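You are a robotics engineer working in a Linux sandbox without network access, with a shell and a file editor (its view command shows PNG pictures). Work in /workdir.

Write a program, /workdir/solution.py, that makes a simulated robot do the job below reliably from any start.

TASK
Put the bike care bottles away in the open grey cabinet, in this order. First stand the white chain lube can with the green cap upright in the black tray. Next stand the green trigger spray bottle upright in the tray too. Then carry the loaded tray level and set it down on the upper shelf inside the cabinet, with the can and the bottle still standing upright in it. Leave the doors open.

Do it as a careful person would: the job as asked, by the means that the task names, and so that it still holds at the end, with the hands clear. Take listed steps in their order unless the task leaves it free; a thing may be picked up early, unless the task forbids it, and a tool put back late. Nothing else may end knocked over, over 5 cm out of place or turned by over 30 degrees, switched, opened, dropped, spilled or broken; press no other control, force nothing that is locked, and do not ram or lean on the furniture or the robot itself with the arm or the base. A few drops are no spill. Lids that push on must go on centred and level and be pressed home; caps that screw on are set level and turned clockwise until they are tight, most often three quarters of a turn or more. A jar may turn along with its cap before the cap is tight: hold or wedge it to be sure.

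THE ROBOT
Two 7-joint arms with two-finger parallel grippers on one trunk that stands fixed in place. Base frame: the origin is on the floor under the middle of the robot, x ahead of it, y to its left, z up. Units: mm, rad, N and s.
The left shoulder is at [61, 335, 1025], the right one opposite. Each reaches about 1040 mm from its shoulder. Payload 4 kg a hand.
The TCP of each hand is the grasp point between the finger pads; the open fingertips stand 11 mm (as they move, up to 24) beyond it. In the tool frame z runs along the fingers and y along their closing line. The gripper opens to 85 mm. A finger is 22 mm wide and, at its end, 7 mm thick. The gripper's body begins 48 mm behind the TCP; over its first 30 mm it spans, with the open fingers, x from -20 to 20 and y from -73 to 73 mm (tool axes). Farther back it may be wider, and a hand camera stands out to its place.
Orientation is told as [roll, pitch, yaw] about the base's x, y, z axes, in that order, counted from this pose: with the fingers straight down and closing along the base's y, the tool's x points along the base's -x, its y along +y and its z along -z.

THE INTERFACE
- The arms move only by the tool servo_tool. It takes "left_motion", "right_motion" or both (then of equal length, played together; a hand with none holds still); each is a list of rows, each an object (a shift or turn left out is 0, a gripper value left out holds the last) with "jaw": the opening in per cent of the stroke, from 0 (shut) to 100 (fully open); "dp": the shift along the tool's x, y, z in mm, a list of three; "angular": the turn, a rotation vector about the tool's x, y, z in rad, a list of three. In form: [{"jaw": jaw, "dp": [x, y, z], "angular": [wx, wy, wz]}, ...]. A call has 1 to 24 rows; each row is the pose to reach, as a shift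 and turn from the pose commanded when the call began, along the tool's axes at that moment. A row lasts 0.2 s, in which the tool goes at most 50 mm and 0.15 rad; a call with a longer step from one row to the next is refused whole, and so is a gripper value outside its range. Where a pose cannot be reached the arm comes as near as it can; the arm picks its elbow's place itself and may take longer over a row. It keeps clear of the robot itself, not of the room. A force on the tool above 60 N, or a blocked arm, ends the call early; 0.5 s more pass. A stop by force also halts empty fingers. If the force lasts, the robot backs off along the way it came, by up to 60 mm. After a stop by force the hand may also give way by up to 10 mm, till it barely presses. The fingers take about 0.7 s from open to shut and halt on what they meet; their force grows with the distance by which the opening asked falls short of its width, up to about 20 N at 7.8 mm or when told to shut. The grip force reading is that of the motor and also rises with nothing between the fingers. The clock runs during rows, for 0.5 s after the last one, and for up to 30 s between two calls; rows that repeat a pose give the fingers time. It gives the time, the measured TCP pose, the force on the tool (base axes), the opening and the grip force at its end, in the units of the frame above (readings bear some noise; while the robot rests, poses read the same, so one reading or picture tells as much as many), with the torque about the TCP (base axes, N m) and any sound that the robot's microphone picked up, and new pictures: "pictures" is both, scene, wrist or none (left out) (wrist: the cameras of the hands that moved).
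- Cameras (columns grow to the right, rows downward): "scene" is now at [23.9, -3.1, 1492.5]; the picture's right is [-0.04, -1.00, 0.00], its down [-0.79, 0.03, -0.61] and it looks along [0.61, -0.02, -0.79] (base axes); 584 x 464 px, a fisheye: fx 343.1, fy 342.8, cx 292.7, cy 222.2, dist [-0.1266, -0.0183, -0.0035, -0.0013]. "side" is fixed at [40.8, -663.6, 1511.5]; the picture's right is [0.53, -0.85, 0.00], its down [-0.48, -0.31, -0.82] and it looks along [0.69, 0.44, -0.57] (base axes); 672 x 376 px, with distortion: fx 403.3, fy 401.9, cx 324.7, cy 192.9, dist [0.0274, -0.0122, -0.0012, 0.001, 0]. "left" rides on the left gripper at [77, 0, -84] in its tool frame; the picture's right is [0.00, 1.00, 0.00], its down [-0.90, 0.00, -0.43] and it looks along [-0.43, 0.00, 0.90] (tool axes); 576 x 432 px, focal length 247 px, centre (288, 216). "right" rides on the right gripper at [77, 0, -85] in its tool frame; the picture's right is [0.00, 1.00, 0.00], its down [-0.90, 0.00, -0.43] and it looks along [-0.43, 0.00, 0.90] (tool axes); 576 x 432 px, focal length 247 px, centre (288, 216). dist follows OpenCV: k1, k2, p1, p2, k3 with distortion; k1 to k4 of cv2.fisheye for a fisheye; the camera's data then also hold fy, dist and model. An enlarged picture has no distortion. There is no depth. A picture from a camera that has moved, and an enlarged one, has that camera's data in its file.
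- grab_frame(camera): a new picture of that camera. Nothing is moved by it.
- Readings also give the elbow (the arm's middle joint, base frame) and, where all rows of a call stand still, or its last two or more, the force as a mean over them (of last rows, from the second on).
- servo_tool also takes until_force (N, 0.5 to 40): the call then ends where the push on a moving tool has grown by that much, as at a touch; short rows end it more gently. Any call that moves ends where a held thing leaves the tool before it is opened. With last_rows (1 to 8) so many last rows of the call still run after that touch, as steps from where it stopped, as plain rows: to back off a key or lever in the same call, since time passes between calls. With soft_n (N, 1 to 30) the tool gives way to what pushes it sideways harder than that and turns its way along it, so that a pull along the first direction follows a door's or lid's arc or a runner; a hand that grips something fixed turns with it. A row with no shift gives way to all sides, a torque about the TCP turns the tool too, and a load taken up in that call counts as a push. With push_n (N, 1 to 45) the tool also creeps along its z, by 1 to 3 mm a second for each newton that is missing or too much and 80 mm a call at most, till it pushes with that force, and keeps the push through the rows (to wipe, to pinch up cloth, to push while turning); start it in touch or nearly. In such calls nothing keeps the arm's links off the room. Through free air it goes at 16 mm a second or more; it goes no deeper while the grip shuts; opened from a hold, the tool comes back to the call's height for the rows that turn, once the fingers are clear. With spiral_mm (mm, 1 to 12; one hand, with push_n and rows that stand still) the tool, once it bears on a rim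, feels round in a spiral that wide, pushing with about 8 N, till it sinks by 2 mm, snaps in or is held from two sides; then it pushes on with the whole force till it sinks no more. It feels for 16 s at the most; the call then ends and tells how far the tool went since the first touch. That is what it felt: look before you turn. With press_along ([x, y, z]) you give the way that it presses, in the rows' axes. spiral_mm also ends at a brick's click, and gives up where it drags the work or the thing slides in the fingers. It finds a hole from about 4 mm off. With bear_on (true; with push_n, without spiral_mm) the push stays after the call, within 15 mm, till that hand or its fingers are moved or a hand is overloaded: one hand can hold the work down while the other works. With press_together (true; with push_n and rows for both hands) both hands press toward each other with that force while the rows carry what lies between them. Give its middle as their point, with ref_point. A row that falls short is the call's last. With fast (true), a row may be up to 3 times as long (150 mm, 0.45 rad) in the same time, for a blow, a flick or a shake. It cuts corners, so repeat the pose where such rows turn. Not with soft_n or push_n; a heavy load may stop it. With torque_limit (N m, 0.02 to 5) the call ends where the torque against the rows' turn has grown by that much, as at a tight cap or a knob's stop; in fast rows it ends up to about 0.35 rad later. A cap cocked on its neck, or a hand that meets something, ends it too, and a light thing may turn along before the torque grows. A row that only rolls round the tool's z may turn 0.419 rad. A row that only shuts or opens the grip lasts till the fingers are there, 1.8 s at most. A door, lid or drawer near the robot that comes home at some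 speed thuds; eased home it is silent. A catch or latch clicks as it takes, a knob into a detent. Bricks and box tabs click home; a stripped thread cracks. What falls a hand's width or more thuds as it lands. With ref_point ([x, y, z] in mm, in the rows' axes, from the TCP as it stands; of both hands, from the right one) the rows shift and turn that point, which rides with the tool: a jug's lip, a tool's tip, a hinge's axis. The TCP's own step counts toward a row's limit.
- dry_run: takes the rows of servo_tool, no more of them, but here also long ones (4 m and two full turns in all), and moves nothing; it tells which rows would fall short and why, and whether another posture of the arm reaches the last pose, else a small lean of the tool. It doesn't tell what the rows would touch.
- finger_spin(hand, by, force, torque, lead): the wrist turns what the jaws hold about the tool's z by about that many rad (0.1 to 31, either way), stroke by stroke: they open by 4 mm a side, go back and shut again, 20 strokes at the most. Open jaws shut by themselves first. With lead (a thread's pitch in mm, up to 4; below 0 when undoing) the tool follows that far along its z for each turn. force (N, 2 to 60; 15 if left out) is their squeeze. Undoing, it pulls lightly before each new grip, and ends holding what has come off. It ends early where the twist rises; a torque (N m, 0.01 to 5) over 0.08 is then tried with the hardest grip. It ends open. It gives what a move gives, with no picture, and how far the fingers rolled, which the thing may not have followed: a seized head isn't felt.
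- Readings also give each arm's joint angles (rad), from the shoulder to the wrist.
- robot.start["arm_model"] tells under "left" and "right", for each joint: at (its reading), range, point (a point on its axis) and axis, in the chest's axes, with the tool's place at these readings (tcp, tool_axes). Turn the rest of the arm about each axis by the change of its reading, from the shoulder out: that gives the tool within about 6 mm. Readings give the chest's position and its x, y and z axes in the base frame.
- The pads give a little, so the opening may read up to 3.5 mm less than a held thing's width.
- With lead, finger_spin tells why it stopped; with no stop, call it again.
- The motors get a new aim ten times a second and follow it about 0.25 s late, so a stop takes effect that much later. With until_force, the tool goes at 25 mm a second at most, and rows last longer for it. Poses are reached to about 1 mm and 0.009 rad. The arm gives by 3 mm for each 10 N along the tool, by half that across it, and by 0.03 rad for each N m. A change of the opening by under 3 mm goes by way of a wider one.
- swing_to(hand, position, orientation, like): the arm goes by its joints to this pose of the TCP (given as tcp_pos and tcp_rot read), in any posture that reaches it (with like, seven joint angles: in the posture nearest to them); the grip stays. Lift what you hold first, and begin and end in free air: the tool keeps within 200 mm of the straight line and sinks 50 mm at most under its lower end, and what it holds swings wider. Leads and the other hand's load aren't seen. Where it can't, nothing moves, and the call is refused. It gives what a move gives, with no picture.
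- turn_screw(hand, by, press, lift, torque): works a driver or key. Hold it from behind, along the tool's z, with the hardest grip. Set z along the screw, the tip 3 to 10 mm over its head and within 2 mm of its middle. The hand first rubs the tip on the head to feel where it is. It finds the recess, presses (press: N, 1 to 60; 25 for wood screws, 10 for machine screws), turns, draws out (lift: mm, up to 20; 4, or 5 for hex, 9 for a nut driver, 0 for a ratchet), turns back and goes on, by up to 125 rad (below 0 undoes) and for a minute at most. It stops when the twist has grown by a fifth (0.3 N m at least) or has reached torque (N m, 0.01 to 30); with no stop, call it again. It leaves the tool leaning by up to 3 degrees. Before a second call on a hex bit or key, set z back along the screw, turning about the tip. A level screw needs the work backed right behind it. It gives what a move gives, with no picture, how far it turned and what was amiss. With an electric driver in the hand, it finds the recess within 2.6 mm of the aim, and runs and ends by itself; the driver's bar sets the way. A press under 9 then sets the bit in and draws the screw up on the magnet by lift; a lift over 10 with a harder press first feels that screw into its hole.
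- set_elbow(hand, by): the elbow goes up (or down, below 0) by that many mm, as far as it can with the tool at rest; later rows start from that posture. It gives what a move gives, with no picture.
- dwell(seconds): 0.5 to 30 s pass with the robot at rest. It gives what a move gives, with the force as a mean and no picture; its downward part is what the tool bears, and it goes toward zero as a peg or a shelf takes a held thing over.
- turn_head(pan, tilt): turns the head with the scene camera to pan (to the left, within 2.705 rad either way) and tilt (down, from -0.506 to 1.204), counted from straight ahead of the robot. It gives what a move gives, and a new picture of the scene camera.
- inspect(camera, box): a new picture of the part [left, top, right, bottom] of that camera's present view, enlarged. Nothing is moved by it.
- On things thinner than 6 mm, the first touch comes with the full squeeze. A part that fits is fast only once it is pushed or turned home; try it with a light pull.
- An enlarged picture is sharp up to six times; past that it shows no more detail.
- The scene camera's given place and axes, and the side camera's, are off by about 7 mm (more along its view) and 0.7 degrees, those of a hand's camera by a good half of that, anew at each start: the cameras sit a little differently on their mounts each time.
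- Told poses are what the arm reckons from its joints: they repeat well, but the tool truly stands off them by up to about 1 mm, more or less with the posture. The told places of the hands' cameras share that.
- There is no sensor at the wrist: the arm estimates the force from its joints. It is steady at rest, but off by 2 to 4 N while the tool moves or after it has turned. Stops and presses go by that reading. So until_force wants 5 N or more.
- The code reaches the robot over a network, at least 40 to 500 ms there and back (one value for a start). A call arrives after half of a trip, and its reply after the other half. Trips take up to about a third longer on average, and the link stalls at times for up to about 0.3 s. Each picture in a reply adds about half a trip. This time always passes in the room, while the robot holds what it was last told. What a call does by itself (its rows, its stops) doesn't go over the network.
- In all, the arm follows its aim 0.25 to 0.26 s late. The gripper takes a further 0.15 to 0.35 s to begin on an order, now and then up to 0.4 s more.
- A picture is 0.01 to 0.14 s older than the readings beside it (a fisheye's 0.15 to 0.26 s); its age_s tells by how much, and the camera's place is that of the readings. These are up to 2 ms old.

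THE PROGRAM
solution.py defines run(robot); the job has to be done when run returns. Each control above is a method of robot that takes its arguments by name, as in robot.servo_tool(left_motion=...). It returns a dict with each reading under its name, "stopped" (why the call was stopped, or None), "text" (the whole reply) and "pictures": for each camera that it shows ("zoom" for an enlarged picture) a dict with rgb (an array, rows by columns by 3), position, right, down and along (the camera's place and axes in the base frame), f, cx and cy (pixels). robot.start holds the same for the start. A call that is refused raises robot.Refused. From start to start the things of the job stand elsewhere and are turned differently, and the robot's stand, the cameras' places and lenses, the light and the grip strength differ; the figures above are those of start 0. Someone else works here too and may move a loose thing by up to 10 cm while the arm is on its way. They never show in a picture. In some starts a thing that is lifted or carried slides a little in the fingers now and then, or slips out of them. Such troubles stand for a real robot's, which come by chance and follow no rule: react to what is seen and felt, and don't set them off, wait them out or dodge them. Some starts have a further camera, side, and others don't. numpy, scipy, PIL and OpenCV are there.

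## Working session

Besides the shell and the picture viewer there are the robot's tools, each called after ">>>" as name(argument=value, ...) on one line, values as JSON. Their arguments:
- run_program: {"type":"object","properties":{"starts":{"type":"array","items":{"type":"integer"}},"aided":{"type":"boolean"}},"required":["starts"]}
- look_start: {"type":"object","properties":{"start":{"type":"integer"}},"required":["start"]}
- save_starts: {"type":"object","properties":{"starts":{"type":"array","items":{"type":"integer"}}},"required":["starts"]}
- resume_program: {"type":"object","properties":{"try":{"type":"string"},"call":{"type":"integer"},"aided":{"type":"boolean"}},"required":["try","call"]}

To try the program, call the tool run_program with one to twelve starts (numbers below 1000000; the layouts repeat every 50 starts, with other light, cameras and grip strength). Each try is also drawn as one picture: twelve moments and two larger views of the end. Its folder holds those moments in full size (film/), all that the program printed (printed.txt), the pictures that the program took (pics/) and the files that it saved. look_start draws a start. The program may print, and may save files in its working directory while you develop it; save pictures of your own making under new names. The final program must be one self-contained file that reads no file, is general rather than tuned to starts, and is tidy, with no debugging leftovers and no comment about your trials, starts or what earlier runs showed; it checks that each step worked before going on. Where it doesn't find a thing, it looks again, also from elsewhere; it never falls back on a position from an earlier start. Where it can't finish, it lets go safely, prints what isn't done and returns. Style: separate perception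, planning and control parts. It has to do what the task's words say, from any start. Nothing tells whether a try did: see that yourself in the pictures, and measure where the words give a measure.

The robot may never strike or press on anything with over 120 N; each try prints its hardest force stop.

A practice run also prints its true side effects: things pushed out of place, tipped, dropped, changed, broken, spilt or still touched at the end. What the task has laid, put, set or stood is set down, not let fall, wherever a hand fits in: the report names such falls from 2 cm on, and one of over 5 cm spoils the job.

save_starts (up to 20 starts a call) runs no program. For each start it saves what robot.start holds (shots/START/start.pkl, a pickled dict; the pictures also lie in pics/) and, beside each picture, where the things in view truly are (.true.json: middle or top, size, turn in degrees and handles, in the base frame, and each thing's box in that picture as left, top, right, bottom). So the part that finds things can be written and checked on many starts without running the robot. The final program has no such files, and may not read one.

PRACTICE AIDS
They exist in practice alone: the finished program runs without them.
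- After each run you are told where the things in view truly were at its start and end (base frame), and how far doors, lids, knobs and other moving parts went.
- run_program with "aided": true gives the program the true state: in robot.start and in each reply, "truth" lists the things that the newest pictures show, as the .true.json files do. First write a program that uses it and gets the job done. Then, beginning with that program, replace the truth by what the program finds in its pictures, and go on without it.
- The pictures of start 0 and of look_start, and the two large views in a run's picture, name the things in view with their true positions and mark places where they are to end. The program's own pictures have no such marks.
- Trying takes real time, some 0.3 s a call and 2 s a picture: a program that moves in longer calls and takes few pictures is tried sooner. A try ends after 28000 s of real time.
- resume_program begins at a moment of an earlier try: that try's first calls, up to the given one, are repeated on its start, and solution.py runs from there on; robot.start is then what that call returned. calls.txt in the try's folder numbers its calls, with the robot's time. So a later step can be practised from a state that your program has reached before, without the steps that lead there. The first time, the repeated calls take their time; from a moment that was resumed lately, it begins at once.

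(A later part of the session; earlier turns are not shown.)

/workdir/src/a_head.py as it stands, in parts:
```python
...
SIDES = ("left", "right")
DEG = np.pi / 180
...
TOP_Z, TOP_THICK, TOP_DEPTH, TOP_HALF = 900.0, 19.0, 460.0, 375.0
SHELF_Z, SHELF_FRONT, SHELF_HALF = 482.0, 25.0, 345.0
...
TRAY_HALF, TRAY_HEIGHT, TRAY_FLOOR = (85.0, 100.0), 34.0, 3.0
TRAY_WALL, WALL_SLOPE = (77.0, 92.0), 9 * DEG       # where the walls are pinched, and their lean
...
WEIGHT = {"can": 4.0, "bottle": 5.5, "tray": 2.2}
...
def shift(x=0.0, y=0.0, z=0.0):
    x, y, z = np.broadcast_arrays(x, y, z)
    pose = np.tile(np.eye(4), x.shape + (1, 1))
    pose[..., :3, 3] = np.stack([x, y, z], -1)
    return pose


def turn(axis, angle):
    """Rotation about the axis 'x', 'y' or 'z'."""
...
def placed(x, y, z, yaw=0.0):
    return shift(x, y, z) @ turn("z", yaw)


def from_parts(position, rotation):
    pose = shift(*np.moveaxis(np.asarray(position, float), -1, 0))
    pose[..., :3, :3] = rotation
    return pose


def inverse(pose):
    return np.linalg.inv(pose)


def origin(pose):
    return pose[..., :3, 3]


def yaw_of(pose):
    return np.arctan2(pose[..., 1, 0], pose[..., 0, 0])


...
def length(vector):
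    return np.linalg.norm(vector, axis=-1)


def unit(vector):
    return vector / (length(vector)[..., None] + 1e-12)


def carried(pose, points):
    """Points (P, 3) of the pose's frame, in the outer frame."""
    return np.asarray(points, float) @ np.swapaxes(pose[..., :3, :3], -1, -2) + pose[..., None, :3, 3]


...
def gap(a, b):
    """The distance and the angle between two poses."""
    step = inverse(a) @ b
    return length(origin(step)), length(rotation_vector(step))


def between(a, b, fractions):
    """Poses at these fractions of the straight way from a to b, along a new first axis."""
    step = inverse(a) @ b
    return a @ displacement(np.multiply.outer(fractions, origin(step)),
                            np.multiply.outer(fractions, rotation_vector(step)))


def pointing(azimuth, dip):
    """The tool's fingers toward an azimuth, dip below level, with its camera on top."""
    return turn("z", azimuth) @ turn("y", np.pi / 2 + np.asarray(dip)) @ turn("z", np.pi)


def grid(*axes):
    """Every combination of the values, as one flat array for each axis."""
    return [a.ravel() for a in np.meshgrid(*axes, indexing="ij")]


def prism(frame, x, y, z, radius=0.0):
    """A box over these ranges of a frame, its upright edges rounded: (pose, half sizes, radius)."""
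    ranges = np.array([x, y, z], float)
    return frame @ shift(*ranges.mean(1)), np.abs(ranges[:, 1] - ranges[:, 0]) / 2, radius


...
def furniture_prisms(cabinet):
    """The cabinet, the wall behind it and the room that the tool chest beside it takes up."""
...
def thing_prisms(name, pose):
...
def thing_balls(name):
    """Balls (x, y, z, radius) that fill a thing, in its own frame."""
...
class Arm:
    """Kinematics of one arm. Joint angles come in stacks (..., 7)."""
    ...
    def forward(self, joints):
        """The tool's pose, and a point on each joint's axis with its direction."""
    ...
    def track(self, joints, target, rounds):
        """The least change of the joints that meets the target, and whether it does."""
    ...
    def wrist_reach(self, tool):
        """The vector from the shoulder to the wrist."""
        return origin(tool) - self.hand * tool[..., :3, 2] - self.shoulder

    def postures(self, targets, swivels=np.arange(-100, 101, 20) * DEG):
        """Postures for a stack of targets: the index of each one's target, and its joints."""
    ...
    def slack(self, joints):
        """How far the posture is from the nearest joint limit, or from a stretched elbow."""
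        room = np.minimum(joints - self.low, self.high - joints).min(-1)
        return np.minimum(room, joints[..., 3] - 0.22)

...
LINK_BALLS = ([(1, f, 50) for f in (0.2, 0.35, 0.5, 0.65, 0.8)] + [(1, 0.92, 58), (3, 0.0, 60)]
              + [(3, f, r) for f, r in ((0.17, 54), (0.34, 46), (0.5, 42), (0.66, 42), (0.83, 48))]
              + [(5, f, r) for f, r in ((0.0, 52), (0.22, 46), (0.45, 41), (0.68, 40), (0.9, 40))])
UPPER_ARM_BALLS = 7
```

```bash
cd /workdir/src && cat > c_plan.py <<'E'
# ======================================================================================
# Planning
# ======================================================================================
# Every candidate motion gets a comfort: 1 where all clearances and joint limits have the room
# that is wished for, 0 where one of them has none.

LINK_ROOM, HAND_ROOM, JOINT_ROOM = 36.0, 16.0, 0.3
GOOD, FAIR = 0.85, 0.35
TRAY_OPENING, WALL_THICK = 26.0, 8.0
CARRY_SPLAY = 9 * DEG           # the hands lean outward beyond the walls, to stay clear of the load
CARRY_LIFT = 20.0

Grips = namedtuple("Grips", "tools costs opening width standoff")   # tools: in the thing's frame
Pick = namedtuple("Pick", "side joints grip grips")                 # joints: at the standoff
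Route = namedtuple("Route", "poses comfort")                        # poses of the carried thing
Carry = namedtuple("Carry", "picks route")


def can_grips():
    """Round the can's body, below its cap."""
    azimuth, dip = grid(np.arange(0, 360, 15) * DEG, np.array([15, 26]) * DEG)
    tools = turn("z", azimuth) @ shift(-4, 0, 96) @ pointing(0, dip)
    return Grips(tools, 0 * dip, 85.0, 66.0, 95.0)


def head_grips():
    """On the flat sides of the bottle's head, from behind or from above the nozzle."""
    behind, ahead = np.arange(10, 91, 10) * DEG, np.arange(50, 91, 10) * DEG
    tools = np.concatenate([pointing(0, behind), pointing(np.pi, ahead)])
    tools = shift(3, 0, 207) @ tools @ shift(0, 0, -4)
    return Grips(tools, np.zeros(len(tools)), 64.0, 23.0, 95.0)


def shoulder_grips():
    """Across the bottle's shoulder, up to well off its long axis."""
    end, offset, dip = grid([0, np.pi], np.arange(-45, 46, 15) * DEG, np.array([12, 22]) * DEG)
    tools = turn("z", end + offset) @ shift(-5, 0, 92) @ pointing(0, dip)
    return Grips(tools, 0.3 * np.abs(offset), 85.0, 58.0, 105.0)


def wall_grips(wall, lean, splay=0.0, flip=0.0, along=0.0):
    """Pinching a wall of the tray; wall counts quarter turns from the one at +y."""
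    distance = np.where(np.asarray(wall) % 2, TRAY_WALL[0], TRAY_WALL[1])
    return (turn("z", wall * np.pi / 2) @ shift(along, distance, 24) @ turn("x", -WALL_SLOPE)
            @ turn("y", -lean) @ turn("x", -splay) @ pointing(0, np.pi / 2) @ turn("z", flip) @ shift(0, 0, -11))


def rim_grips():
    """One hand on any wall of the empty tray."""
    wall, lean, flip = grid(range(4), np.arange(-50, 51, 12.5) * DEG, [0, np.pi])
    return Grips(wall_grips(wall, lean, flip=flip), 0.05 * (wall % 2 == 0), 34.0, WALL_THICK, 75.0)


def carry_grips(side, balance):
    """One hand on each short wall, at the load's centre of mass, leaning toward -x."""
    lean = np.arange(30, 56, 5) * DEG
    if side == "left":
        tools = wall_grips(0, lean, CARRY_SPLAY, 0.0, balance)
    else:
        tools = wall_grips(2, -lean, CARRY_SPLAY, np.pi, -balance)
    return Grips(tools, 0.1 * np.abs(lean - 40 * DEG), TRAY_OPENING, WALL_THICK, 65.0)


def backed(tool, distance):
    return tool @ shift(0, 0, -distance)


def raised(pose, height):
    return shift(0, 0, height) @ pose


def sampled(poses, step=30.0, angle=0.1):
    """Closely spaced poses along the straight ways through a list of poses or stacks of them."""
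    poses = np.broadcast_arrays(*poses)
    pieces = [poses[0][None]]
    for a, b in zip(poses, poses[1:]):
        distance, spin = gap(a, b)
        count = int(np.ceil(max(distance.max() / step, spin.max() / angle, 1)))
        pieces.append(between(a, b, np.arange(1, count + 1) / count))
    return np.concatenate(pieces)


def prism_distance(points, prisms):
    """The distance of each point (..., 3) from the nearest prism."""
    flat = points.reshape(-1, 3).T.astype(np.float32)
    nearest = np.full(flat.shape[1], np.inf, np.float32)
    for pose, half, radius in prisms:
        local = inverse(pose).astype(np.float32)
        over = np.abs(local[:3, :3] @ flat + local[:3, 3:]) - np.float32(half - [radius, radius, 0])[:, None]
        x, y, z = np.maximum(over, 0) ** 2
        nearest = np.minimum(nearest, np.maximum(np.sqrt(x + y) - np.float32(radius), 0) ** 2 + z)
    return np.sqrt(nearest).reshape(points.shape[:-1])


def ball_distance(points, centres, radii):
    """The distance of each point (..., P, 3) from the nearest of the balls (..., B, 3)."""
    nearest = np.full(points.shape[:-1], np.inf)
    for i, radius in enumerate(radii):
        offset = points - centres[..., i, None, :]
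        nearest = np.minimum(nearest, np.sqrt(np.einsum("...i,...i", offset, offset)) - radius)
    return nearest


def best_first(scores, count):
    return np.argsort(-scores, kind="stable")[:count]


class Planner:
    """Finds motions for one state of the robot and the room. It moves nothing."""

    def __init__(self, arms, joints, openings, things, clutter):
        self.arms, self.joints, self.openings = arms, joints, openings
        self.things, self.clutter = things, clutter
        self.cabinet = things["cabinet"]
        base = np.eye(4)
        self.fixed = furniture_prisms(self.cabinet) + list(clutter) + [
            prism(base, (-95, 171), (-465, 465), (712, 741)),           # the robot's plate,
            prism(base, (-110, 110), (-110, 110), (0, 712), 110),       # its column,
            prism(base, (-85, -25), (-30, 30), (741, 1400), 30),        # its neck
            prism(base, (-140, 75), (-110, 110), (1400, 1580), 90)]     # and its head
        self.posts = {side: prism(shift(*arm.shoulder[:2]), (-52, 52), (-52, 52), (741, 1075), 52)
                      for side, arm in arms.items()}

    def imagining(self, **things):
        """A planner for the same robot with some things standing elsewhere."""
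        return Planner(self.arms, self.joints, self.openings, {**self.things, **things}, self.clutter)

    # ---- judging postures and paths

    def loose_prisms(self, without=()):
        return [p for name in WEIGHT if name in self.things and name not in without
                for p in thing_prisms(name, self.things[name])]

    def comfort(self, side, joints, opening, without=(), alone=False):
        """Comfort of each posture; alone leaves the other arm out of account."""
        arm, other = self.arms[side], SIDES[side == "left"]
        centres, radii = arm.balls(joints, opening)
        room = prism_distance(centres, self.fixed + self.loose_prisms(without) + [self.posts[other]])
        outer = centres[..., UPPER_ARM_BALLS + 4:, :]
        room[..., UPPER_ARM_BALLS + 4:] = np.minimum(room[..., UPPER_ARM_BALLS + 4:], np.minimum(
            prism_distance(outer, [self.posts[side]]), ball_distance(outer, centres[..., :4:2, :], radii[:4:2])))
        if not alone:
            far_centres, far_radii = self.arms[other].balls(self.joints[other], self.openings[other])
            room = np.minimum(room, ball_distance(centres, far_centres[::2], far_radii[::2] + 12))
        wished = np.where(np.arange(len(radii)) < len(LINK_BALLS) - 2, LINK_ROOM, HAND_ROOM)
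        ratios = (room - radii) / wished
        ratios[..., len(LINK_BALLS):len(LINK_BALLS) + 2] += 0.6         # fingertips work close to things
        return np.minimum(np.minimum(ratios.min(-1), arm.slack(joints) / JOINT_ROOM), 1.0)

    def reach_comfort(self, side, tools):
        """A quick upper bound on the comfort at tool poses, from where the wrist has to be."""
        arm = self.arms[side]
        wrist = arm.wrist_reach(tools)
        reach = length(wrist)
        room = prism_distance(wrist + arm.shoulder, self.fixed) - 52
        return np.minimum(np.minimum((reach - 243) / 50, (731 - reach) / 18), np.minimum(room / LINK_ROOM, 1.0))

    def load_comfort(self, name, poses, prisms):
        balls = thing_balls(name)
        room = prism_distance(carried(poses, balls[:, :3]), prisms) - balls[:, 3]
        return np.minimum(room.min(-1) / HAND_ROOM, 1.0)

    def trace(self, side, joints, tools):
        """The postures that servoing through the tool poses (T, N) leads to, and which ones get through."""
        path, through = [], np.ones(len(joints), bool)
        for tool in tools:
            following, met = self.arms[side].track(joints, tool, 2)
            through &= met & (np.abs(following - joints).max(-1) < 0.4)
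            path.append(joints := following)
        return np.array(path), through

    def follow(self, side, joints, tools, opening, without=(), alone=False):
        """The joint paths along tool poses (T, N), and the least comfort on each."""
        path, through = self.trace(side, joints, tools)
        comfort = np.full(len(joints), -1.0)
        if through.any():
            comfort[through] = self.comfort(side, path[:, through], opening, without, alone).min(0)
        return path, comfort

    def effort(self, side, joints):
        """A small cost for postures far from the present one and for low elbows."""
        elbow = self.arms[side].forward(joints)[1][..., 3, 2]
        return 0.012 * np.abs(joints - self.joints[side]).sum(-1) + 0.0004 * np.maximum(1250 - elbow, 0)

    # ---- moving an empty hand

    def transit(self, side, goal, opening):
        """Postures to swing through on the way to a goal posture, or None."""
        arm, start = self.arms[side], self.joints[side]
        ends = self.comfort(side, np.array([start, goal]), opening)
        rng = np.random.default_rng(0)
        for stops, spread, count in ((0, 0.0, 1), (1, 0.3, 120), (1, 0.7, 200), (2, 0.5, 300), (2, 0.9, 400)):
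            corners = np.linspace(start, goal, stops + 2)[:, None] + np.zeros((count, 7))
            corners[1:-1] += rng.normal(0, spread, (stops, count, 7))
            corners[1:-1] = np.clip(corners[1:-1], arm.low + 0.35, arm.high - 0.35)
            travel = length(np.diff(corners, axis=0)).sum(0)
            corners = corners[:, np.argsort(travel)]
            for steps in (6, 40):
                path = np.concatenate([np.linspace(a, b, steps) for a, b in zip(corners, corners[1:])])
                from_ends = np.stack([length(path - start), length(path - goal)], -1)
                needed = np.minimum((ends - 0.05 + 1.5 * from_ends).min(-1), 0.98)
                clear = (self.comfort(side, path, opening) >= needed).all(0)
                corners = corners[:, clear][:, :24]
                if not clear.any():
                    break
            else:
                return list(corners[1:, 0])
        return None

    def way_to_any(self, side, tools, opening, costs=0.0):
        """The transit to the best of several tool poses, or None."""
        index, joints = self.arms[side].postures(tools)
        comfort = self.comfort(side, joints, opening)
        score = comfort - self.effort(side, joints) - np.broadcast_to(costs, len(tools))[index]
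        ways = (self.transit(side, joints[i], opening) for i in best_first(score, 4) if comfort[i] > FAIR)
        return next(filter(None, ways), None)

    # ---- picking a thing up and putting it down

    def approaches(self, side, name, grips, without=(), alone=False):
        """All ways into the grips: (grip's index, joints at the standoff, joints in the grip, comfort)."""
        tools = self.things[name] @ grips.tools
        usable = np.flatnonzero(self.reach_comfort(side, tools) > FAIR)
        index, ready = self.arms[side].postures(backed(tools[usable], grips.standoff))
        comfort = self.comfort(side, ready, grips.opening, without, alone)
        index, ready, comfort = usable[index][comfort > FAIR], ready[comfort > FAIR], comfort[comfort > FAIR]
        if not len(index):
            return index, ready, ready, comfort
        way_in = sampled([backed(tools[index], grips.standoff), tools[index]])
        path, on_way = self.follow(side, ready, way_in, grips.opening, (name, *without), alone)
        comfort = np.minimum(comfort, on_way)
        return tuple(a[comfort > FAIR] for a in (index, ready, path[-1], comfort))

    def hover_poses(self, name, start, goals, lift, detour):
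        """The thing's poses from start to goals; detour is (sideways, up) at the middle of the way."""
        first, last = raised(start, lift), raised(goals, lift)
        before = last
        if name == "bottle" and "can" in self.things:       # it comes in from behind the can
            away = (origin(goals) - origin(self.things["can"])) * [1, 1, 0]
            before = from_parts(origin(last) + unit(away) * np.clip(110 - length(away), 0, 30)[:, None],
                                last[..., :3, :3])
        sideways = np.cross(unit(origin(before) - origin(first)), [0, 0, 1]) * detour[0]
        middle = shift(*np.moveaxis(sideways + [0, 0, detour[1]], -1, 0)) @ between(first, before, [0.2, 0.8])
        return np.broadcast_arrays(start, first, *middle, before, last, goals)

    def routes(self, side, name, joints, holds, grips, goals, lift, detour):
        """Comfort of carrying the thing from each hold to the goal beside it, and of letting go there."""
        poses = self.hover_poses(name, self.things[name], goals, lift, detour)
        comfort = self.reach_comfort(side, np.array(poses) @ holds).min(0)
        around = self.loose_prisms([name]) + self.fixed[2:5]
        comfort = np.minimum(comfort, self.load_comfort(name, sampled(poses[1:-2], 20, 0.3), around).min(0) + 0.2)
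        live = np.flatnonzero(comfort > FAIR)
        if len(live):
            tools = sampled([pose[live] @ holds[live] for pose in poses])
            path, on_way = self.follow(side, joints[live], tools, grips.width, [name])
            way_out = sampled([tools[-1], backed(tools[-1], grips.standoff)])
            _, leaving = self.follow(side, path[-1], way_out, grips.opening, [name])
            comfort[live] = np.minimum(comfort[live], np.minimum(on_way, leaving))
        return np.array(poses), comfort

    def best_route(self, side, name, joints, holds, grips, goals, costs, lift):
        """The best of the paired holds and goals: (its index, its route, its score), or None."""
        best = None
        costs = costs + 0.04 * gap(self.things[name], goals)[1]
        for detour in ((0, 0), (70, 0), (-70, 0), (140, 0), (-140, 0), (220, 0), (-220, 0)):
            poses, comfort = self.routes(side, name, joints, holds, grips, goals, lift, detour)
            score = np.where(comfort > FAIR, comfort - costs - abs(detour[0]) / 2000, -np.inf)
            i = score.argmax()
            if comfort[i] > FAIR and (best is None or score[i] > best[2]):
                best = i, Route(list(poses[:, i]), comfort[i]), score[i]
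            if best and best[1].comfort > GOOD:
                break
        return best

    def transfer(self, name, grips, goals, lift, goal_costs=0.0):
        """The best pick from which the thing can be put at one of the goals: (pick, route), or None."""
        options = []
        for side in SIDES:
            index, ready, holding, comfort = self.approaches(side, name, grips)
            costs = grips.costs[index] + self.effort(side, ready) + 1 - comfort
            pick, goal = grid(np.arange(len(index)), np.arange(len(goals)))
            costs = costs[pick] + np.broadcast_to(goal_costs, len(goals))[goal]
            bound = self.reach_comfort(side, raised(goals[goal], lift) @ grips.tools[index[pick]])
            spin = gap(self.things[name], goals)[1][goal]
            variety = 0.15 * np.random.default_rng(0).random(len(pick))
            keep = best_first(bound - costs - 0.04 * spin - variety, 260)
            keep = keep[bound[keep] > FAIR]
            pick, goal = pick[keep], goal[keep]
            found = len(keep) and self.best_route(side, name, holding[pick], grips.tools[index[pick]], grips,
                                                  goals[goal], costs[keep], lift)
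            if found:
                i, route, score = pick[found[0]], found[1], found[2]
                options.append((score, Pick(side, ready[i], grips.tools[index[i]], grips),
                                route._replace(comfort=min(route.comfort, comfort[i]))))
        return max(options, key=lambda option: option[0])[1:] if options else None

    def onward(self, pick, name, goals, lift):
        """The route for a thing that is already in the hand, or None."""
        count = len(goals)
        found = self.best_route(pick.side, name, np.tile(self.joints[pick.side], (count, 1)),
                                np.tile(pick.grip, (count, 1, 1)), pick.grips, goals, np.zeros(count), lift)
        return found and found[1]

    # ---- carrying the tray in both hands

    def shelf_spots(self):
        """Tray poses at the front of the shelf, and how comfortably each one fits."""
        inset, y, yaw = grid([12, 24], np.arange(-220, 221, 20), np.array([-20, -10, 0, 10, 20]) * DEG)
        x = SHELF_FRONT + inset + self.tray_extent(yaw)
        spots = self.cabinet @ placed(x, y, SHELF_Z, yaw)
        room = self.load_comfort("tray", spots, self.clutter + self.fixed[5:]) if len(spots) else 1.0
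        return spots, room - 0.25 * np.abs(yaw) - 0.15 * (inset < 20)

    @staticmethod
    def tray_extent(yaw):
        """How far the turned tray reaches along x."""
        return TRAY_HALF[0] * np.cos(yaw) + TRAY_HALF[1] * np.abs(np.sin(yaw))

    def tray_ways(self, grips):
        """Likely ways for the tray from the top to the shelf, the most promising first."""
        spots, fit = self.shelf_spots()
        margin, y, yaw = grid([24, 40], np.arange(-200, 261, 20), np.arange(-45, 46, 15) * DEG)
        shafts = self.cabinet @ placed(-margin - self.tray_extent(yaw), y, 0, yaw)
        heights = np.linspace(TOP_Z + CARRY_LIFT, SHELF_Z + 130, 8)
        descent = raised(shafts, heights[:, None])
        ease = np.minimum(self.load_comfort("tray", descent, self.fixed).min(0), self.reach_bound(descent, grips))
        ease -= 0.1 * np.abs(yaw) + 0.1 * (margin < 30)
        fit = np.minimum(fit, self.reach_bound(raised(spots, CARRY_LIFT)[None], grips))
        shaft, spot = grid(best_first(ease, 24), best_first(fit, 24))
        sideways = np.abs(origin(inverse(self.cabinet) @ spots)[spot, 1] - y[shaft])
        score = ease[shaft] + fit[spot] - sideways / 2500 - 0.1 * np.abs(yaw_of(inverse(shafts[shaft]) @ spots[spot]))
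        score += 0.03 * np.random.default_rng(0).random(len(score))
        for i in best_first(np.where(np.minimum(ease[shaft], fit[spot]) > 0.1, score, -np.inf), 200):
            if min(ease[shaft[i]], fit[spot[i]]) > 0.1:
                goal = spots[spot[i]]
                entry = self.cabinet @ shift(-origin(inverse(self.cabinet) @ goal)[0] - 40) @ inverse(self.cabinet) @ goal
                yield [descent[0, shaft[i]], descent[-1, shaft[i]], raised(entry, CARRY_LIFT + 8),
                       raised(goal, CARRY_LIFT), goal]

    def reach_bound(self, trays, grips):
        """The quick bound on comfort for both hands along tray poses (T, N), each with its best grip."""
        return np.min([self.reach_comfort(side, trays[:, :, None] @ grips[side].tools).min(0).max(-1)
                       for side in SIDES], 0)

    def carry(self, grips, ways, attempts=12):
        """Both hands' picks and the tray's route along the best of the ways, or None."""
        start, load = self.things["tray"], ("can", "bottle")
        entries = {side: self.approaches(side, "tray", grips[side], load, alone=True) for side in SIDES}
        if not all(len(entry[0]) for entry in entries.values()):
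            return None
        best = None
        for way in itertools.islice(ways, attempts):
            poses = [start, raised(start, CARRY_LIFT), *way]
            found = self.paired(poses, grips, entries)
            if found and (best is None or found.route.comfort > best.route.comfort):
                best = found
            if best and best.route.comfort > GOOD:
                break
        return best

    def paired(self, poses, grips, entries):
        """The pair of picks that takes the tray through the poses most comfortably, or None."""
        trays, tracks = sampled(poses), {}
        for side in SIDES:
            index, ready, holding, comfort = entries[side]
            tools = trays[:, None] @ grips[side].tools[index]
            tools = np.concatenate([tools, sampled([tools[-1], backed(tools[-1], grips[side].standoff)])[1:]])
            path, on_way = self.follow(side, holding, tools, grips[side].opening, WEIGHT, alone=True)
            comfort = np.minimum(comfort, on_way)
            score = comfort - grips[side].costs[index] - 0.5 * self.effort(side, ready)
            keep = [i for i in best_first(score, 8) if comfort[i] > FAIR]
            if not keep:
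                return None
            tracks[side] = keep, comfort[keep], score[keep], self.arms[side].balls(path[:, keep], grips[side].opening)
        (_, left_comfort, left_score, (left, radii)), (_, right_comfort, right_score, (right, _)) = tracks.values()
        left, right = np.broadcast_arrays(left[:, :, None], right[:, None])
        apart = np.minimum((ball_distance(left, right, radii) - radii).min((0, -1)) / LINK_ROOM, 1.0)
        comfort = np.minimum(np.minimum.outer(left_comfort, right_comfort), apart)
        pair = np.unravel_index((comfort + 0.5 * np.add.outer(left_score, right_score)).argmax(), comfort.shape)
        if comfort[pair] <= FAIR:
            return None
        picks = {}
        for side, k in zip(SIDES, pair):
            i = tracks[side][0][k]
            picks[side] = Pick(side, entries[side][1][i], grips[side].tools[entries[side][0][i]], grips[side])
        return Carry(picks, Route(poses, comfort[pair]))

E
cd ..; cat > dev/tr.py <<'E'
import pickle,time,sys,json,glob
np.set_printoptions(precision=2,suppress=True,linewidth=200)
def from_truth(tl,things=None):
    things=dict(things or {})
    for t in tl:
        n=t['name']
        if n=='top garage cabinet shelf': things['cabinet']=placed(*t['top'][:2],0,(t['yaw']+90)*DEG)@shift(-239)
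        elif 'foot_top_z' not in t: continue
        elif n=='chain lube can': things['can']=placed(*t['centre'][:2],t['foot_top_z'][0],0)
        elif n=='gear tray': things['tray']=placed(*t['centre'][:2],t['foot_top_z'][0],t['yaw']*DEG)
        elif n=='bike cleaner bottle': things['bottle']=placed(*t['centre'][:2],t['foot_top_z'][0],t['yaw']*DEG+np.pi)@shift(-8.5)
    return things
def load(s):
    st=pickle.load(open(f'/workdir/shots/{s}/start.pkl','rb')); th={}
    for f in glob.glob(f'/workdir/shots/{s}/pics/*.true.json'): th=from_truth(json.load(open(f))['things'],th)
    return st,th
def desc(T,C=np.eye(4)):
    T=inverse(C)@T; return '(%.1f %.1f %.1f %.1f)'%(*origin(T),yaw_of(T)/DEG)
E
cat > /tmp/m.py <<'E'
for f in ('src/a_head.py','src/c_plan.py','dev/tr.py'): exec(open(f).read())
for s in (0,16,15):
    st,th=load(s); arms={h:Arm(st,h) for h in SIDES}; C=th['cabinet']
    clutter=[prism(C@shift(277,-100),(-50,50),(-50,50),(482,530),50),prism(C@shift(322,130),(-58,58),(-58,58),(482,600),58)]
    P=Planner(arms,{h:np.array(st[h+'_joint angles']) for h in SIDES},{h:85. for h in SIDES},th,clutter)
    g={h:carry_grips(h,6.) for h in SIDES}
    t=time.time(); ways=list(P.tray_ways(g)); print('ways',len(ways),time.time()-t)
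    for w in ways[:4]: print([desc(x,C) for x in w])
    L=C@placed(120,60,900,0)
    t=time.time(); c=P.imagining(tray=L).carry(g,iter(ways)); print(time.time()-t)
    if c:
        print(c.route.comfort,[desc(x,C) for x in c.route.poses])
        for h in SIDES: print(c.picks[h].joints,c.picks[h].grip[:3,2],origin(c.picks[h].grip))
E
python3 /tmp/m.py
```

```text
ways 200 0.04428911209106445
['(-170.8 60.0 920.0 45.0)', '(-170.8 60.0 612.0 45.0)', '(-40.0 60.0 510.0 0.0)', '(134.0 60.0 502.0 0.0)', '(134.0 60.0 482.0 0.0)']
['(-170.8 80.0 920.0 45.0)', '(-170.8 80.0 612.0 45.0)', '(-40.0 100.0 510.0 0.0)', '(134.0 100.0 502.0 0.0)', '(134.0 100.0 482.0 0.0)']
['(-170.8 100.0 920.0 45.0)', '(-170.8 100.0 612.0 45.0)', '(-40.0 80.0 510.0 0.0)', '(134.0 80.0 502.0 0.0)', '(134.0 80.0 482.0 0.0)']
['(-170.8 40.0 920.0 -45.0)', '(-170.8 40.0 612.0 -45.0)', '(-40.0 60.0 510.0 0.0)', '(134.0 60.0 502.0 0.0)', '(134.0 60.0 482.0 0.0)']
1.4384522438049316
ways 200 0.03687310218811035
['(-163.6 -40.0 920.0 30.0)', '(-163.6 -40.0 612.0 30.0)', '(-40.0 40.0 510.0 0.0)', '(134.0 40.0 502.0 0.0)', '(134.0 40.0 482.0 0.0)']
['(-163.6 -40.0 920.0 30.0)', '(-163.6 -40.0 612.0 30.0)', '(-40.0 80.0 510.0 0.0)', '(134.0 80.0 502.0 0.0)', '(134.0 80.0 482.0 0.0)']
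['(-163.6 -60.0 920.0 30.0)', '(-163.6 -60.0 612.0 30.0)', '(-40.0 40.0 510.0 0.0)', '(134.0 40.0 502.0 0.0)', '(134.0 40.0 482.0 0.0)']
['(-170.8 80.0 920.0 45.0)', '(-170.8 80.0 612.0 45.0)', '(-40.0 80.0 510.0 0.0)', '(134.0 80.0 502.0 0.0)', '(134.0 80.0 482.0 0.0)']
1.4681713581085205
0.3773061964246962 ['(120.0 60.0 900.0 0.0)', '(120.0 60.0 920.0 0.0)', '(-163.6 -60.0 920.0 30.0)', '(-163.6 -60.0 612.0 30.0)', '(-40.0 40.0 510.0 0.0)', '(134.0 40.0 502.0 0.0)', '(134.0 40.0 482.0 0.0)']
[ 0.14  0.57 -0.64  1.67 -2.13 -0.48  1.76] [ 0.57 -0.28 -0.77] [-0.23 95.09 32.52]
[-0.52  0.46 -0.78  1.89  0.36  0.27 -0.41] [ 0.57  0.28 -0.77] [ -0.23 -95.09  32.52]
ways 200 0.04116010665893555
['(-170.8 220.0 920.0 -45.0)', '(-170.8 220.0 612.0 -45.0)', '(-40.0 140.0 510.0 10.0)', '(150.1 140.0 502.0 10.0)', '(150.1 140.0 482.0 10.0)']
['(-170.8 220.0 920.0 -45.0)', '(-170.8 220.0 612.0 -45.0)', '(-40.0 60.0 510.0 10.0)', '(150.1 60.0 502.0 10.0)', '(150.1 60.0 482.0 10.0)']
['(-170.8 220.0 920.0 -45.0)', '(-170.8 220.0 612.0 -45.0)', '(-40.0 100.0 510.0 10.0)', '(150.1 100.0 502.0 10.0)', '(150.1 100.0 482.0 10.0)']
['(-170.8 220.0 920.0 -45.0)', '(-170.8 220.0 612.0 -45.0)', '(-40.0 80.0 510.0 10.0)', '(150.1 80.0 502.0 10.0)', '(150.1 80.0 482.0 10.0)']
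0.025130033493041992
```

```bash
cd /workdir; ls; ls src dev runs; cat src/a_head.py
```

```text
dev
mont.py
pics
runs
shots
solution.py
src
start0
summ.py
v
dev:
base.py
e1.py
e2.py
e3.py
tr.py

runs:
004_start0
005_start0
006_start22
007_start22

src:
a_head.py
c_plan.py
"""Stand the lube can and the spray bottle in the tray, then carry the tray to the upper shelf.

The can goes into the front half of the tray and the bottle behind it, so that the load is
balanced between the tray's two short walls. Both hands pinch those walls for the carry.

Parts: shapes, perception, planning, control, job. Units are mm, rad and N; a pose is a 4 x 4
matrix in the base frame, and most geometry works on whole stacks of poses at once.
"""
import itertools
from collections import namedtuple

import cv2
import numpy as np
from scipy.spatial.transform import Rotation

# ======================================================================================
# Geometry and the shapes of things
# ======================================================================================

SIDES = ("left", "right")
DEG = np.pi / 180
TOOL_DOWN = np.diag([-1.0, 1.0, -1.0])      # the tool's axes at orientation [0, 0, 0]

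# Cabinet frame: on the floor under the middle of the top's front edge, x into the cabinet.
TOP_Z, TOP_THICK, TOP_DEPTH, TOP_HALF = 900.0, 19.0, 460.0, 375.0
SHELF_Z, SHELF_FRONT, SHELF_HALF = 482.0, 25.0, 345.0
DOOR_HINGE, DOOR_WIDTH, DOOR_SPLAY, DOOR_Z = (-8.0, 345.0), 335.0, 15 * DEG, 878.0

# Frames of the loose things: the middle of the foot, z up. The tray's y runs along its long
# side; the bottle's x points the way of its nozzle.
TRAY_HALF, TRAY_HEIGHT, TRAY_FLOOR = (85.0, 100.0), 34.0, 3.0
TRAY_WALL, WALL_SLOPE = (77.0, 92.0), 9 * DEG       # where the walls are pinched, and their lean
CAN_RADIUS, CAN_HEIGHT, CAP_Z = 33.0, 176.0, 130.0
BOTTLE_HEIGHT = 225.0
WEIGHT = {"can": 4.0, "bottle": 5.5, "tray": 2.2}
SEAT = {"can": -34.0, "bottle": 38.0}               # where each stands on the tray's x axis


class Failure(Exception):
    """The job cannot be taken any further."""


def shift(x=0.0, y=0.0, z=0.0):
    x, y, z = np.broadcast_arrays(x, y, z)
    pose = np.tile(np.eye(4), x.shape + (1, 1))
    pose[..., :3, 3] = np.stack([x, y, z], -1)
    return pose


def turn(axis, angle):
    """Rotation about the axis 'x', 'y' or 'z'."""
    angle = np.asarray(angle, float)
    i, j = {"x": (1, 2), "y": (2, 0), "z": (0, 1)}[axis]
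    pose = np.tile(np.eye(4), angle.shape + (1, 1))
    pose[..., i, i] = pose[..., j, j] = np.cos(angle)
    pose[..., j, i], pose[..., i, j] = np.sin(angle), -np.sin(angle)
    return pose


def placed(x, y, z, yaw=0.0):
    return shift(x, y, z) @ turn("z", yaw)


def from_parts(position, rotation):
    pose = shift(*np.moveaxis(np.asarray(position, float), -1, 0))
    pose[..., :3, :3] = rotation
    return pose


def inverse(pose):
    return np.linalg.inv(pose)


def origin(pose):
    return pose[..., :3, 3]


def yaw_of(pose):
    return np.arctan2(pose[..., 1, 0], pose[..., 0, 0])


def tilt_of(pose):
    return np.arccos(np.clip(pose[..., 2, 2], -1, 1))


def wrapped(angle, period=2 * np.pi):
    return (angle + period / 2) % period - period / 2


def length(vector):
    return np.linalg.norm(vector, axis=-1)


def unit(vector):
    return vector / (length(vector)[..., None] + 1e-12)


def carried(pose, points):
    """Points (P, 3) of the pose's frame, in the outer frame."""
    return np.asarray(points, float) @ np.swapaxes(pose[..., :3, :3], -1, -2) + pose[..., None, :3, 3]


def rotation_vector(pose):
    rotations = Rotation.from_matrix(pose[..., :3, :3].reshape(-1, 3, 3))
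    return rotations.as_rotvec().reshape(pose.shape[:-2] + (3,))


def displacement(move, spin):
    """The pose that is shifted by move and turned by the rotation vector spin."""
    spin = np.asarray(spin, float)
    matrices = Rotation.from_rotvec(spin.reshape(-1, 3)).as_matrix()
    return from_parts(move, matrices.reshape(spin.shape[:-1] + (3, 3)))


def gap(a, b):
    """The distance and the angle between two poses."""
    step = inverse(a) @ b
    return length(origin(step)), length(rotation_vector(step))


def between(a, b, fractions):
    """Poses at these fractions of the straight way from a to b, along a new first axis."""
    step = inverse(a) @ b
    return a @ displacement(np.multiply.outer(fractions, origin(step)),
                            np.multiply.outer(fractions, rotation_vector(step)))


def pointing(azimuth, dip):
    """The tool's fingers toward an azimuth, dip below level, with its camera on top."""
    return turn("z", azimuth) @ turn("y", np.pi / 2 + np.asarray(dip)) @ turn("z", np.pi)


def grid(*axes):
    """Every combination of the values, as one flat array for each axis."""
    return [a.ravel() for a in np.meshgrid(*axes, indexing="ij")]


def prism(frame, x, y, z, radius=0.0):
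    """A box over these ranges of a frame, its upright edges rounded: (pose, half sizes, radius)."""
    ranges = np.array([x, y, z], float)
    return frame @ shift(*ranges.mean(1)), np.abs(ranges[:, 1] - ranges[:, 0]) / 2, radius


def door_frame(sign):
    """A door's hinge in the cabinet frame, x along the door; sign is +1 for the left one."""
    return placed(DOOR_HINGE[0], sign * DOOR_HINGE[1], 0, np.pi - sign * DOOR_SPLAY)


def furniture_prisms(cabinet):
    """The cabinet, the wall behind it and the room that the tool chest beside it takes up."""
    depth, width = (0, TOP_DEPTH), (-TOP_HALF, TOP_HALF)
    prisms = [prism(cabinet, depth, width, (TOP_Z - TOP_THICK, TOP_Z)),
              prism(cabinet, (SHELF_FRONT, TOP_DEPTH), width, (0, SHELF_Z)),
              prism(cabinet, (TOP_DEPTH + 5, 900), (-2000, 2000), (0, 2500)),
              prism(cabinet, (-50, TOP_DEPTH), (465, 1250), (0, 965)),
              prism(cabinet, (160, 345), (575, 765), (965, 1235))]
    for sign in (1, -1):
        prisms.append(prism(cabinet, depth, (sign * (SHELF_HALF + 5), sign * TOP_HALF), (0, TOP_Z)))
        prisms.append(prism(cabinet @ door_frame(sign), (0, DOOR_WIDTH), (-12, 12), (0, DOOR_Z + 2)))
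    return prisms


def thing_prisms(name, pose):
    if name == "tray":
        x, y = TRAY_HALF
        return [prism(pose, (-x, x), (-y, y), (0, TRAY_HEIGHT), 10)]
    if name == "can":
        span = (-CAN_RADIUS, CAN_RADIUS)
        return [prism(pose, span, span, (0, CAN_HEIGHT), CAN_RADIUS)]
    return [prism(pose, (-40, 40), (-26, 26), (0, 105), 24),
            prism(pose, (-29, 29), (-21, 21), (105, 135), 20),
            prism(pose, (-16, 46), (-16, 16), (135, 190), 14),
            prism(pose, (-41, 58), (-12, 12), (181, BOTTLE_HEIGHT))]


def thing_balls(name):
    """Balls (x, y, z, radius) that fill a thing, in its own frame."""
    if name == "tray":
        x, y = np.array(TRAY_HALF) - 15
        ring = [(u * x, v * y) for u in np.linspace(-1, 1, 6) for v in np.linspace(-1, 1, 7)
                if max(abs(u), abs(v)) == 1]
        return np.array([(u, v, 17, 17) for u, v in ring])
    if name == "can":
        return np.array([(0, 0, z, CAN_RADIUS) for z in (33, 70, 107, 144)])
    return np.array([(x, 0, z, 26) for x in (-14, 14) for z in (26, 55, 82)]
                    + [(0, 0, 120, 23), (0, 0, 160, 17), (40, 0, 170, 12)]
                    + [(x, 0, 208, 17) for x in (-25, 0, 22, 44)], float)


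def fingertip_reach(opening):
    """How far the fingertips stand beyond the TCP at an opening."""
    return 24 - 57 * (1 - np.sqrt(1 - ((opening / 2 - 5) / 57) ** 2))


def hand_balls(opening):
    """Balls (x, y, z, radius) that fill the gripper and its cameras, in the tool frame."""
    tip, half = fingertip_reach(opening), opening / 2
    knee = np.array([half + 19, tip - 48, 16])
    knuckle = np.array([53 + opening / 12, -68 - opening / 3, 15])
    finger = [(half + 6, tip - 11, 12), (half + 8, tip - 30, 14), knee, (knee + knuckle) / 2, knuckle]
    balls = [(0, sign * y, z, r) for y, z, r in finger for sign in (1, -1)]
    balls += [(0, 0, -70, 22), (0, 24, -86, 24), (0, -24, -86, 24), (0, 0, -122, 39),
              (84, 0, -103, 20), (55, 0, -115, 12), (-43, 0, -97, 17), (-43, 0, -116, 17)]
    balls += [(60, y, -159, 23) for y in (-28, 0, 28)]
    return np.array(balls, float)


class Arm:
    """Kinematics of one arm. Joint angles come in stacks (..., 7)."""

    def __init__(self, start, side):
        model = start["arm_model"][side]
        chest = from_parts(start["chest position"], np.array(start["chest axes"]).T)
        self.reading = np.array(model["at"])
        self.low, self.high = np.array(model["range"]).T
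        self.points = carried(chest, model["point"])
        self.axes = unit(np.array(model["axis"]) @ chest[:3, :3].T)
        tool_axes = Rotation.from_matrix(np.array(model["tool_axes"]).T).as_matrix()
        self.tool = chest @ from_parts(model["tcp"], tool_axes)
        self.twists = np.zeros((7, 4, 4))
        self.twists[:, :3, :3] = np.cross(np.eye(3), self.axes[:, None])
        self.twists[:, :3, 3] = np.cross(self.points, self.axes)
        self.upright, points, axes = self.forward(np.zeros(7))
        self.roll_signs = np.sign(axes[::2, 2])
        self.shoulder = np.append(points[0, :2], points[1, 2])
        self.upper, self.fore, self.hand = np.diff(np.append(points[1::2, 2], self.upright[2, 3]))

    def forward(self, joints):
        """The tool's pose, and a point on each joint's axis with its direction."""
        change = (np.asarray(joints) - self.reading)[..., None, None]
        frames = np.eye(4) + np.sin(change) * self.twists + (1 - np.cos(change)) * (self.twists @ self.twists)
        for i in range(1, 7):
            frames[..., i, :, :] = frames[..., i - 1, :, :] @ frames[..., i, :, :]
        turns = frames[..., :3, :3]
        points = (turns @ self.points[..., None])[..., 0] + origin(frames)
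        return frames[..., 6, :, :] @ self.tool, points, (turns @ self.axes[..., None])[..., 0]

    def track(self, joints, target, rounds):
        """The least change of the joints that meets the target, and whether it does."""
        for remaining in range(rounds, -1, -1):
            tool, points, axes = self.forward(joints)
            spin = np.cross(tool[..., :3, :3], target[..., :3, :3], axis=-2).sum(-1) / 2
            error = np.concatenate([(origin(target) - origin(tool)) / 300, spin], -1)
            if not remaining:
                return joints, length(error) < 0.005
            columns = np.concatenate([np.cross(axes, origin(tool)[..., None, :] - points) / 300, axes], -1)
            gram = np.swapaxes(columns, -1, -2) @ columns + 1e-3 * np.eye(6)
            step = (columns @ np.linalg.solve(gram, error[..., None]))[..., 0]
            joints = np.clip(joints + np.clip(step, -0.4, 0.4), self.low, self.high)

    def wrist_reach(self, tool):
        """The vector from the shoulder to the wrist."""
        return origin(tool) - self.hand * tool[..., :3, 2] - self.shoulder

    def postures(self, targets, swivels=np.arange(-100, 101, 20) * DEG):
        """Postures for a stack of targets: the index of each one's target, and its joints."""
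        reach = length(self.wrist_reach(targets))
        within = np.flatnonzero((reach > 200) & (reach < self.upper + self.fore - 3))
        index, swivel, flip = grid(within, swivels, [1, -1])
        wrist, reach = self.wrist_reach(targets)[index], reach[index, None]
        line = wrist / reach
        across = unit(np.cross(line, [0, 0, 1]))
        out = np.cos(swivel)[:, None] * np.cross(across, line) + np.sin(swivel)[:, None] * across
        along = (self.upper ** 2 - self.fore ** 2 + reach ** 2) / (2 * reach)
        elbow = along * line + np.sqrt(self.upper ** 2 - along ** 2) * out
        upper, fore = unit(elbow), unit(wrist - elbow)
        bend_axis = unit(np.cross(upper, fore))
        shoulder_turn = np.stack([np.cross(bend_axis, upper), bend_axis, upper], -1)
        fore_turn = np.stack([np.cross(bend_axis, fore), bend_axis, fore], -1)
        wrist_turn = np.swapaxes(fore_turn, 1, 2) @ targets[index, :3, :3] @ self.upright[:3, :3].T
        joints = np.column_stack([*self.roll_pitch_roll(shoulder_turn, 1), np.arccos((upper * fore).sum(1)),
                                  *self.roll_pitch_roll(wrist_turn, flip)])
        joints[:, ::2] *= self.roll_signs
        keep = self.slack(joints) > 0
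        joints, met = self.track(joints[keep], targets[index[keep]], 4)
        return index[keep][met], joints[met]

    @staticmethod
    def roll_pitch_roll(matrix, sign):
        """Angles about z, y and z that make up the rotation, the middle one with this sign."""
        return (np.arctan2(sign * matrix[:, 1, 2], sign * matrix[:, 0, 2]),
                sign * np.arccos(np.clip(matrix[:, 2, 2], -1, 1)),
                np.arctan2(sign * matrix[:, 2, 1], -sign * matrix[:, 2, 0]))

    def slack(self, joints):
        """How far the posture is from the nearest joint limit, or from a stretched elbow."""
        room = np.minimum(joints - self.low, self.high - joints).min(-1)
        return np.minimum(room, joints[..., 3] - 0.22)

    def balls(self, joints, opening):
        """Centres and radii of balls that fill the arm, from the upper arm out to the hand."""
        tool, points, _ = self.forward(joints)
        weights = np.zeros((len(LINK_BALLS), 7))
        for row, (joint, fraction, _) in zip(weights, LINK_BALLS):
            row[joint], row[min(joint + 2, 6)] = 1 - fraction, fraction
        hand = hand_balls(opening)
        return (np.concatenate([weights @ points, carried(tool, hand[:, :3])], -2),
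                np.concatenate([[radius for _, _, radius in LINK_BALLS], hand[:, 3]]))


# Balls along the links: the joint that a link starts at, the fraction of its length, the radius.
LINK_BALLS = ([(1, f, 50) for f in (0.2, 0.35, 0.5, 0.65, 0.8)] + [(1, 0.92, 58), (3, 0.0, 60)]
              + [(3, f, r) for f, r in ((0.17, 54), (0.34, 46), (0.5, 42), (0.66, 42), (0.83, 48))]
              + [(5, f, r) for f, r in ((0.0, 52), (0.22, 46), (0.45, 41), (0.68, 40), (0.9, 40))])
UPPER_ARM_BALLS = 7
```

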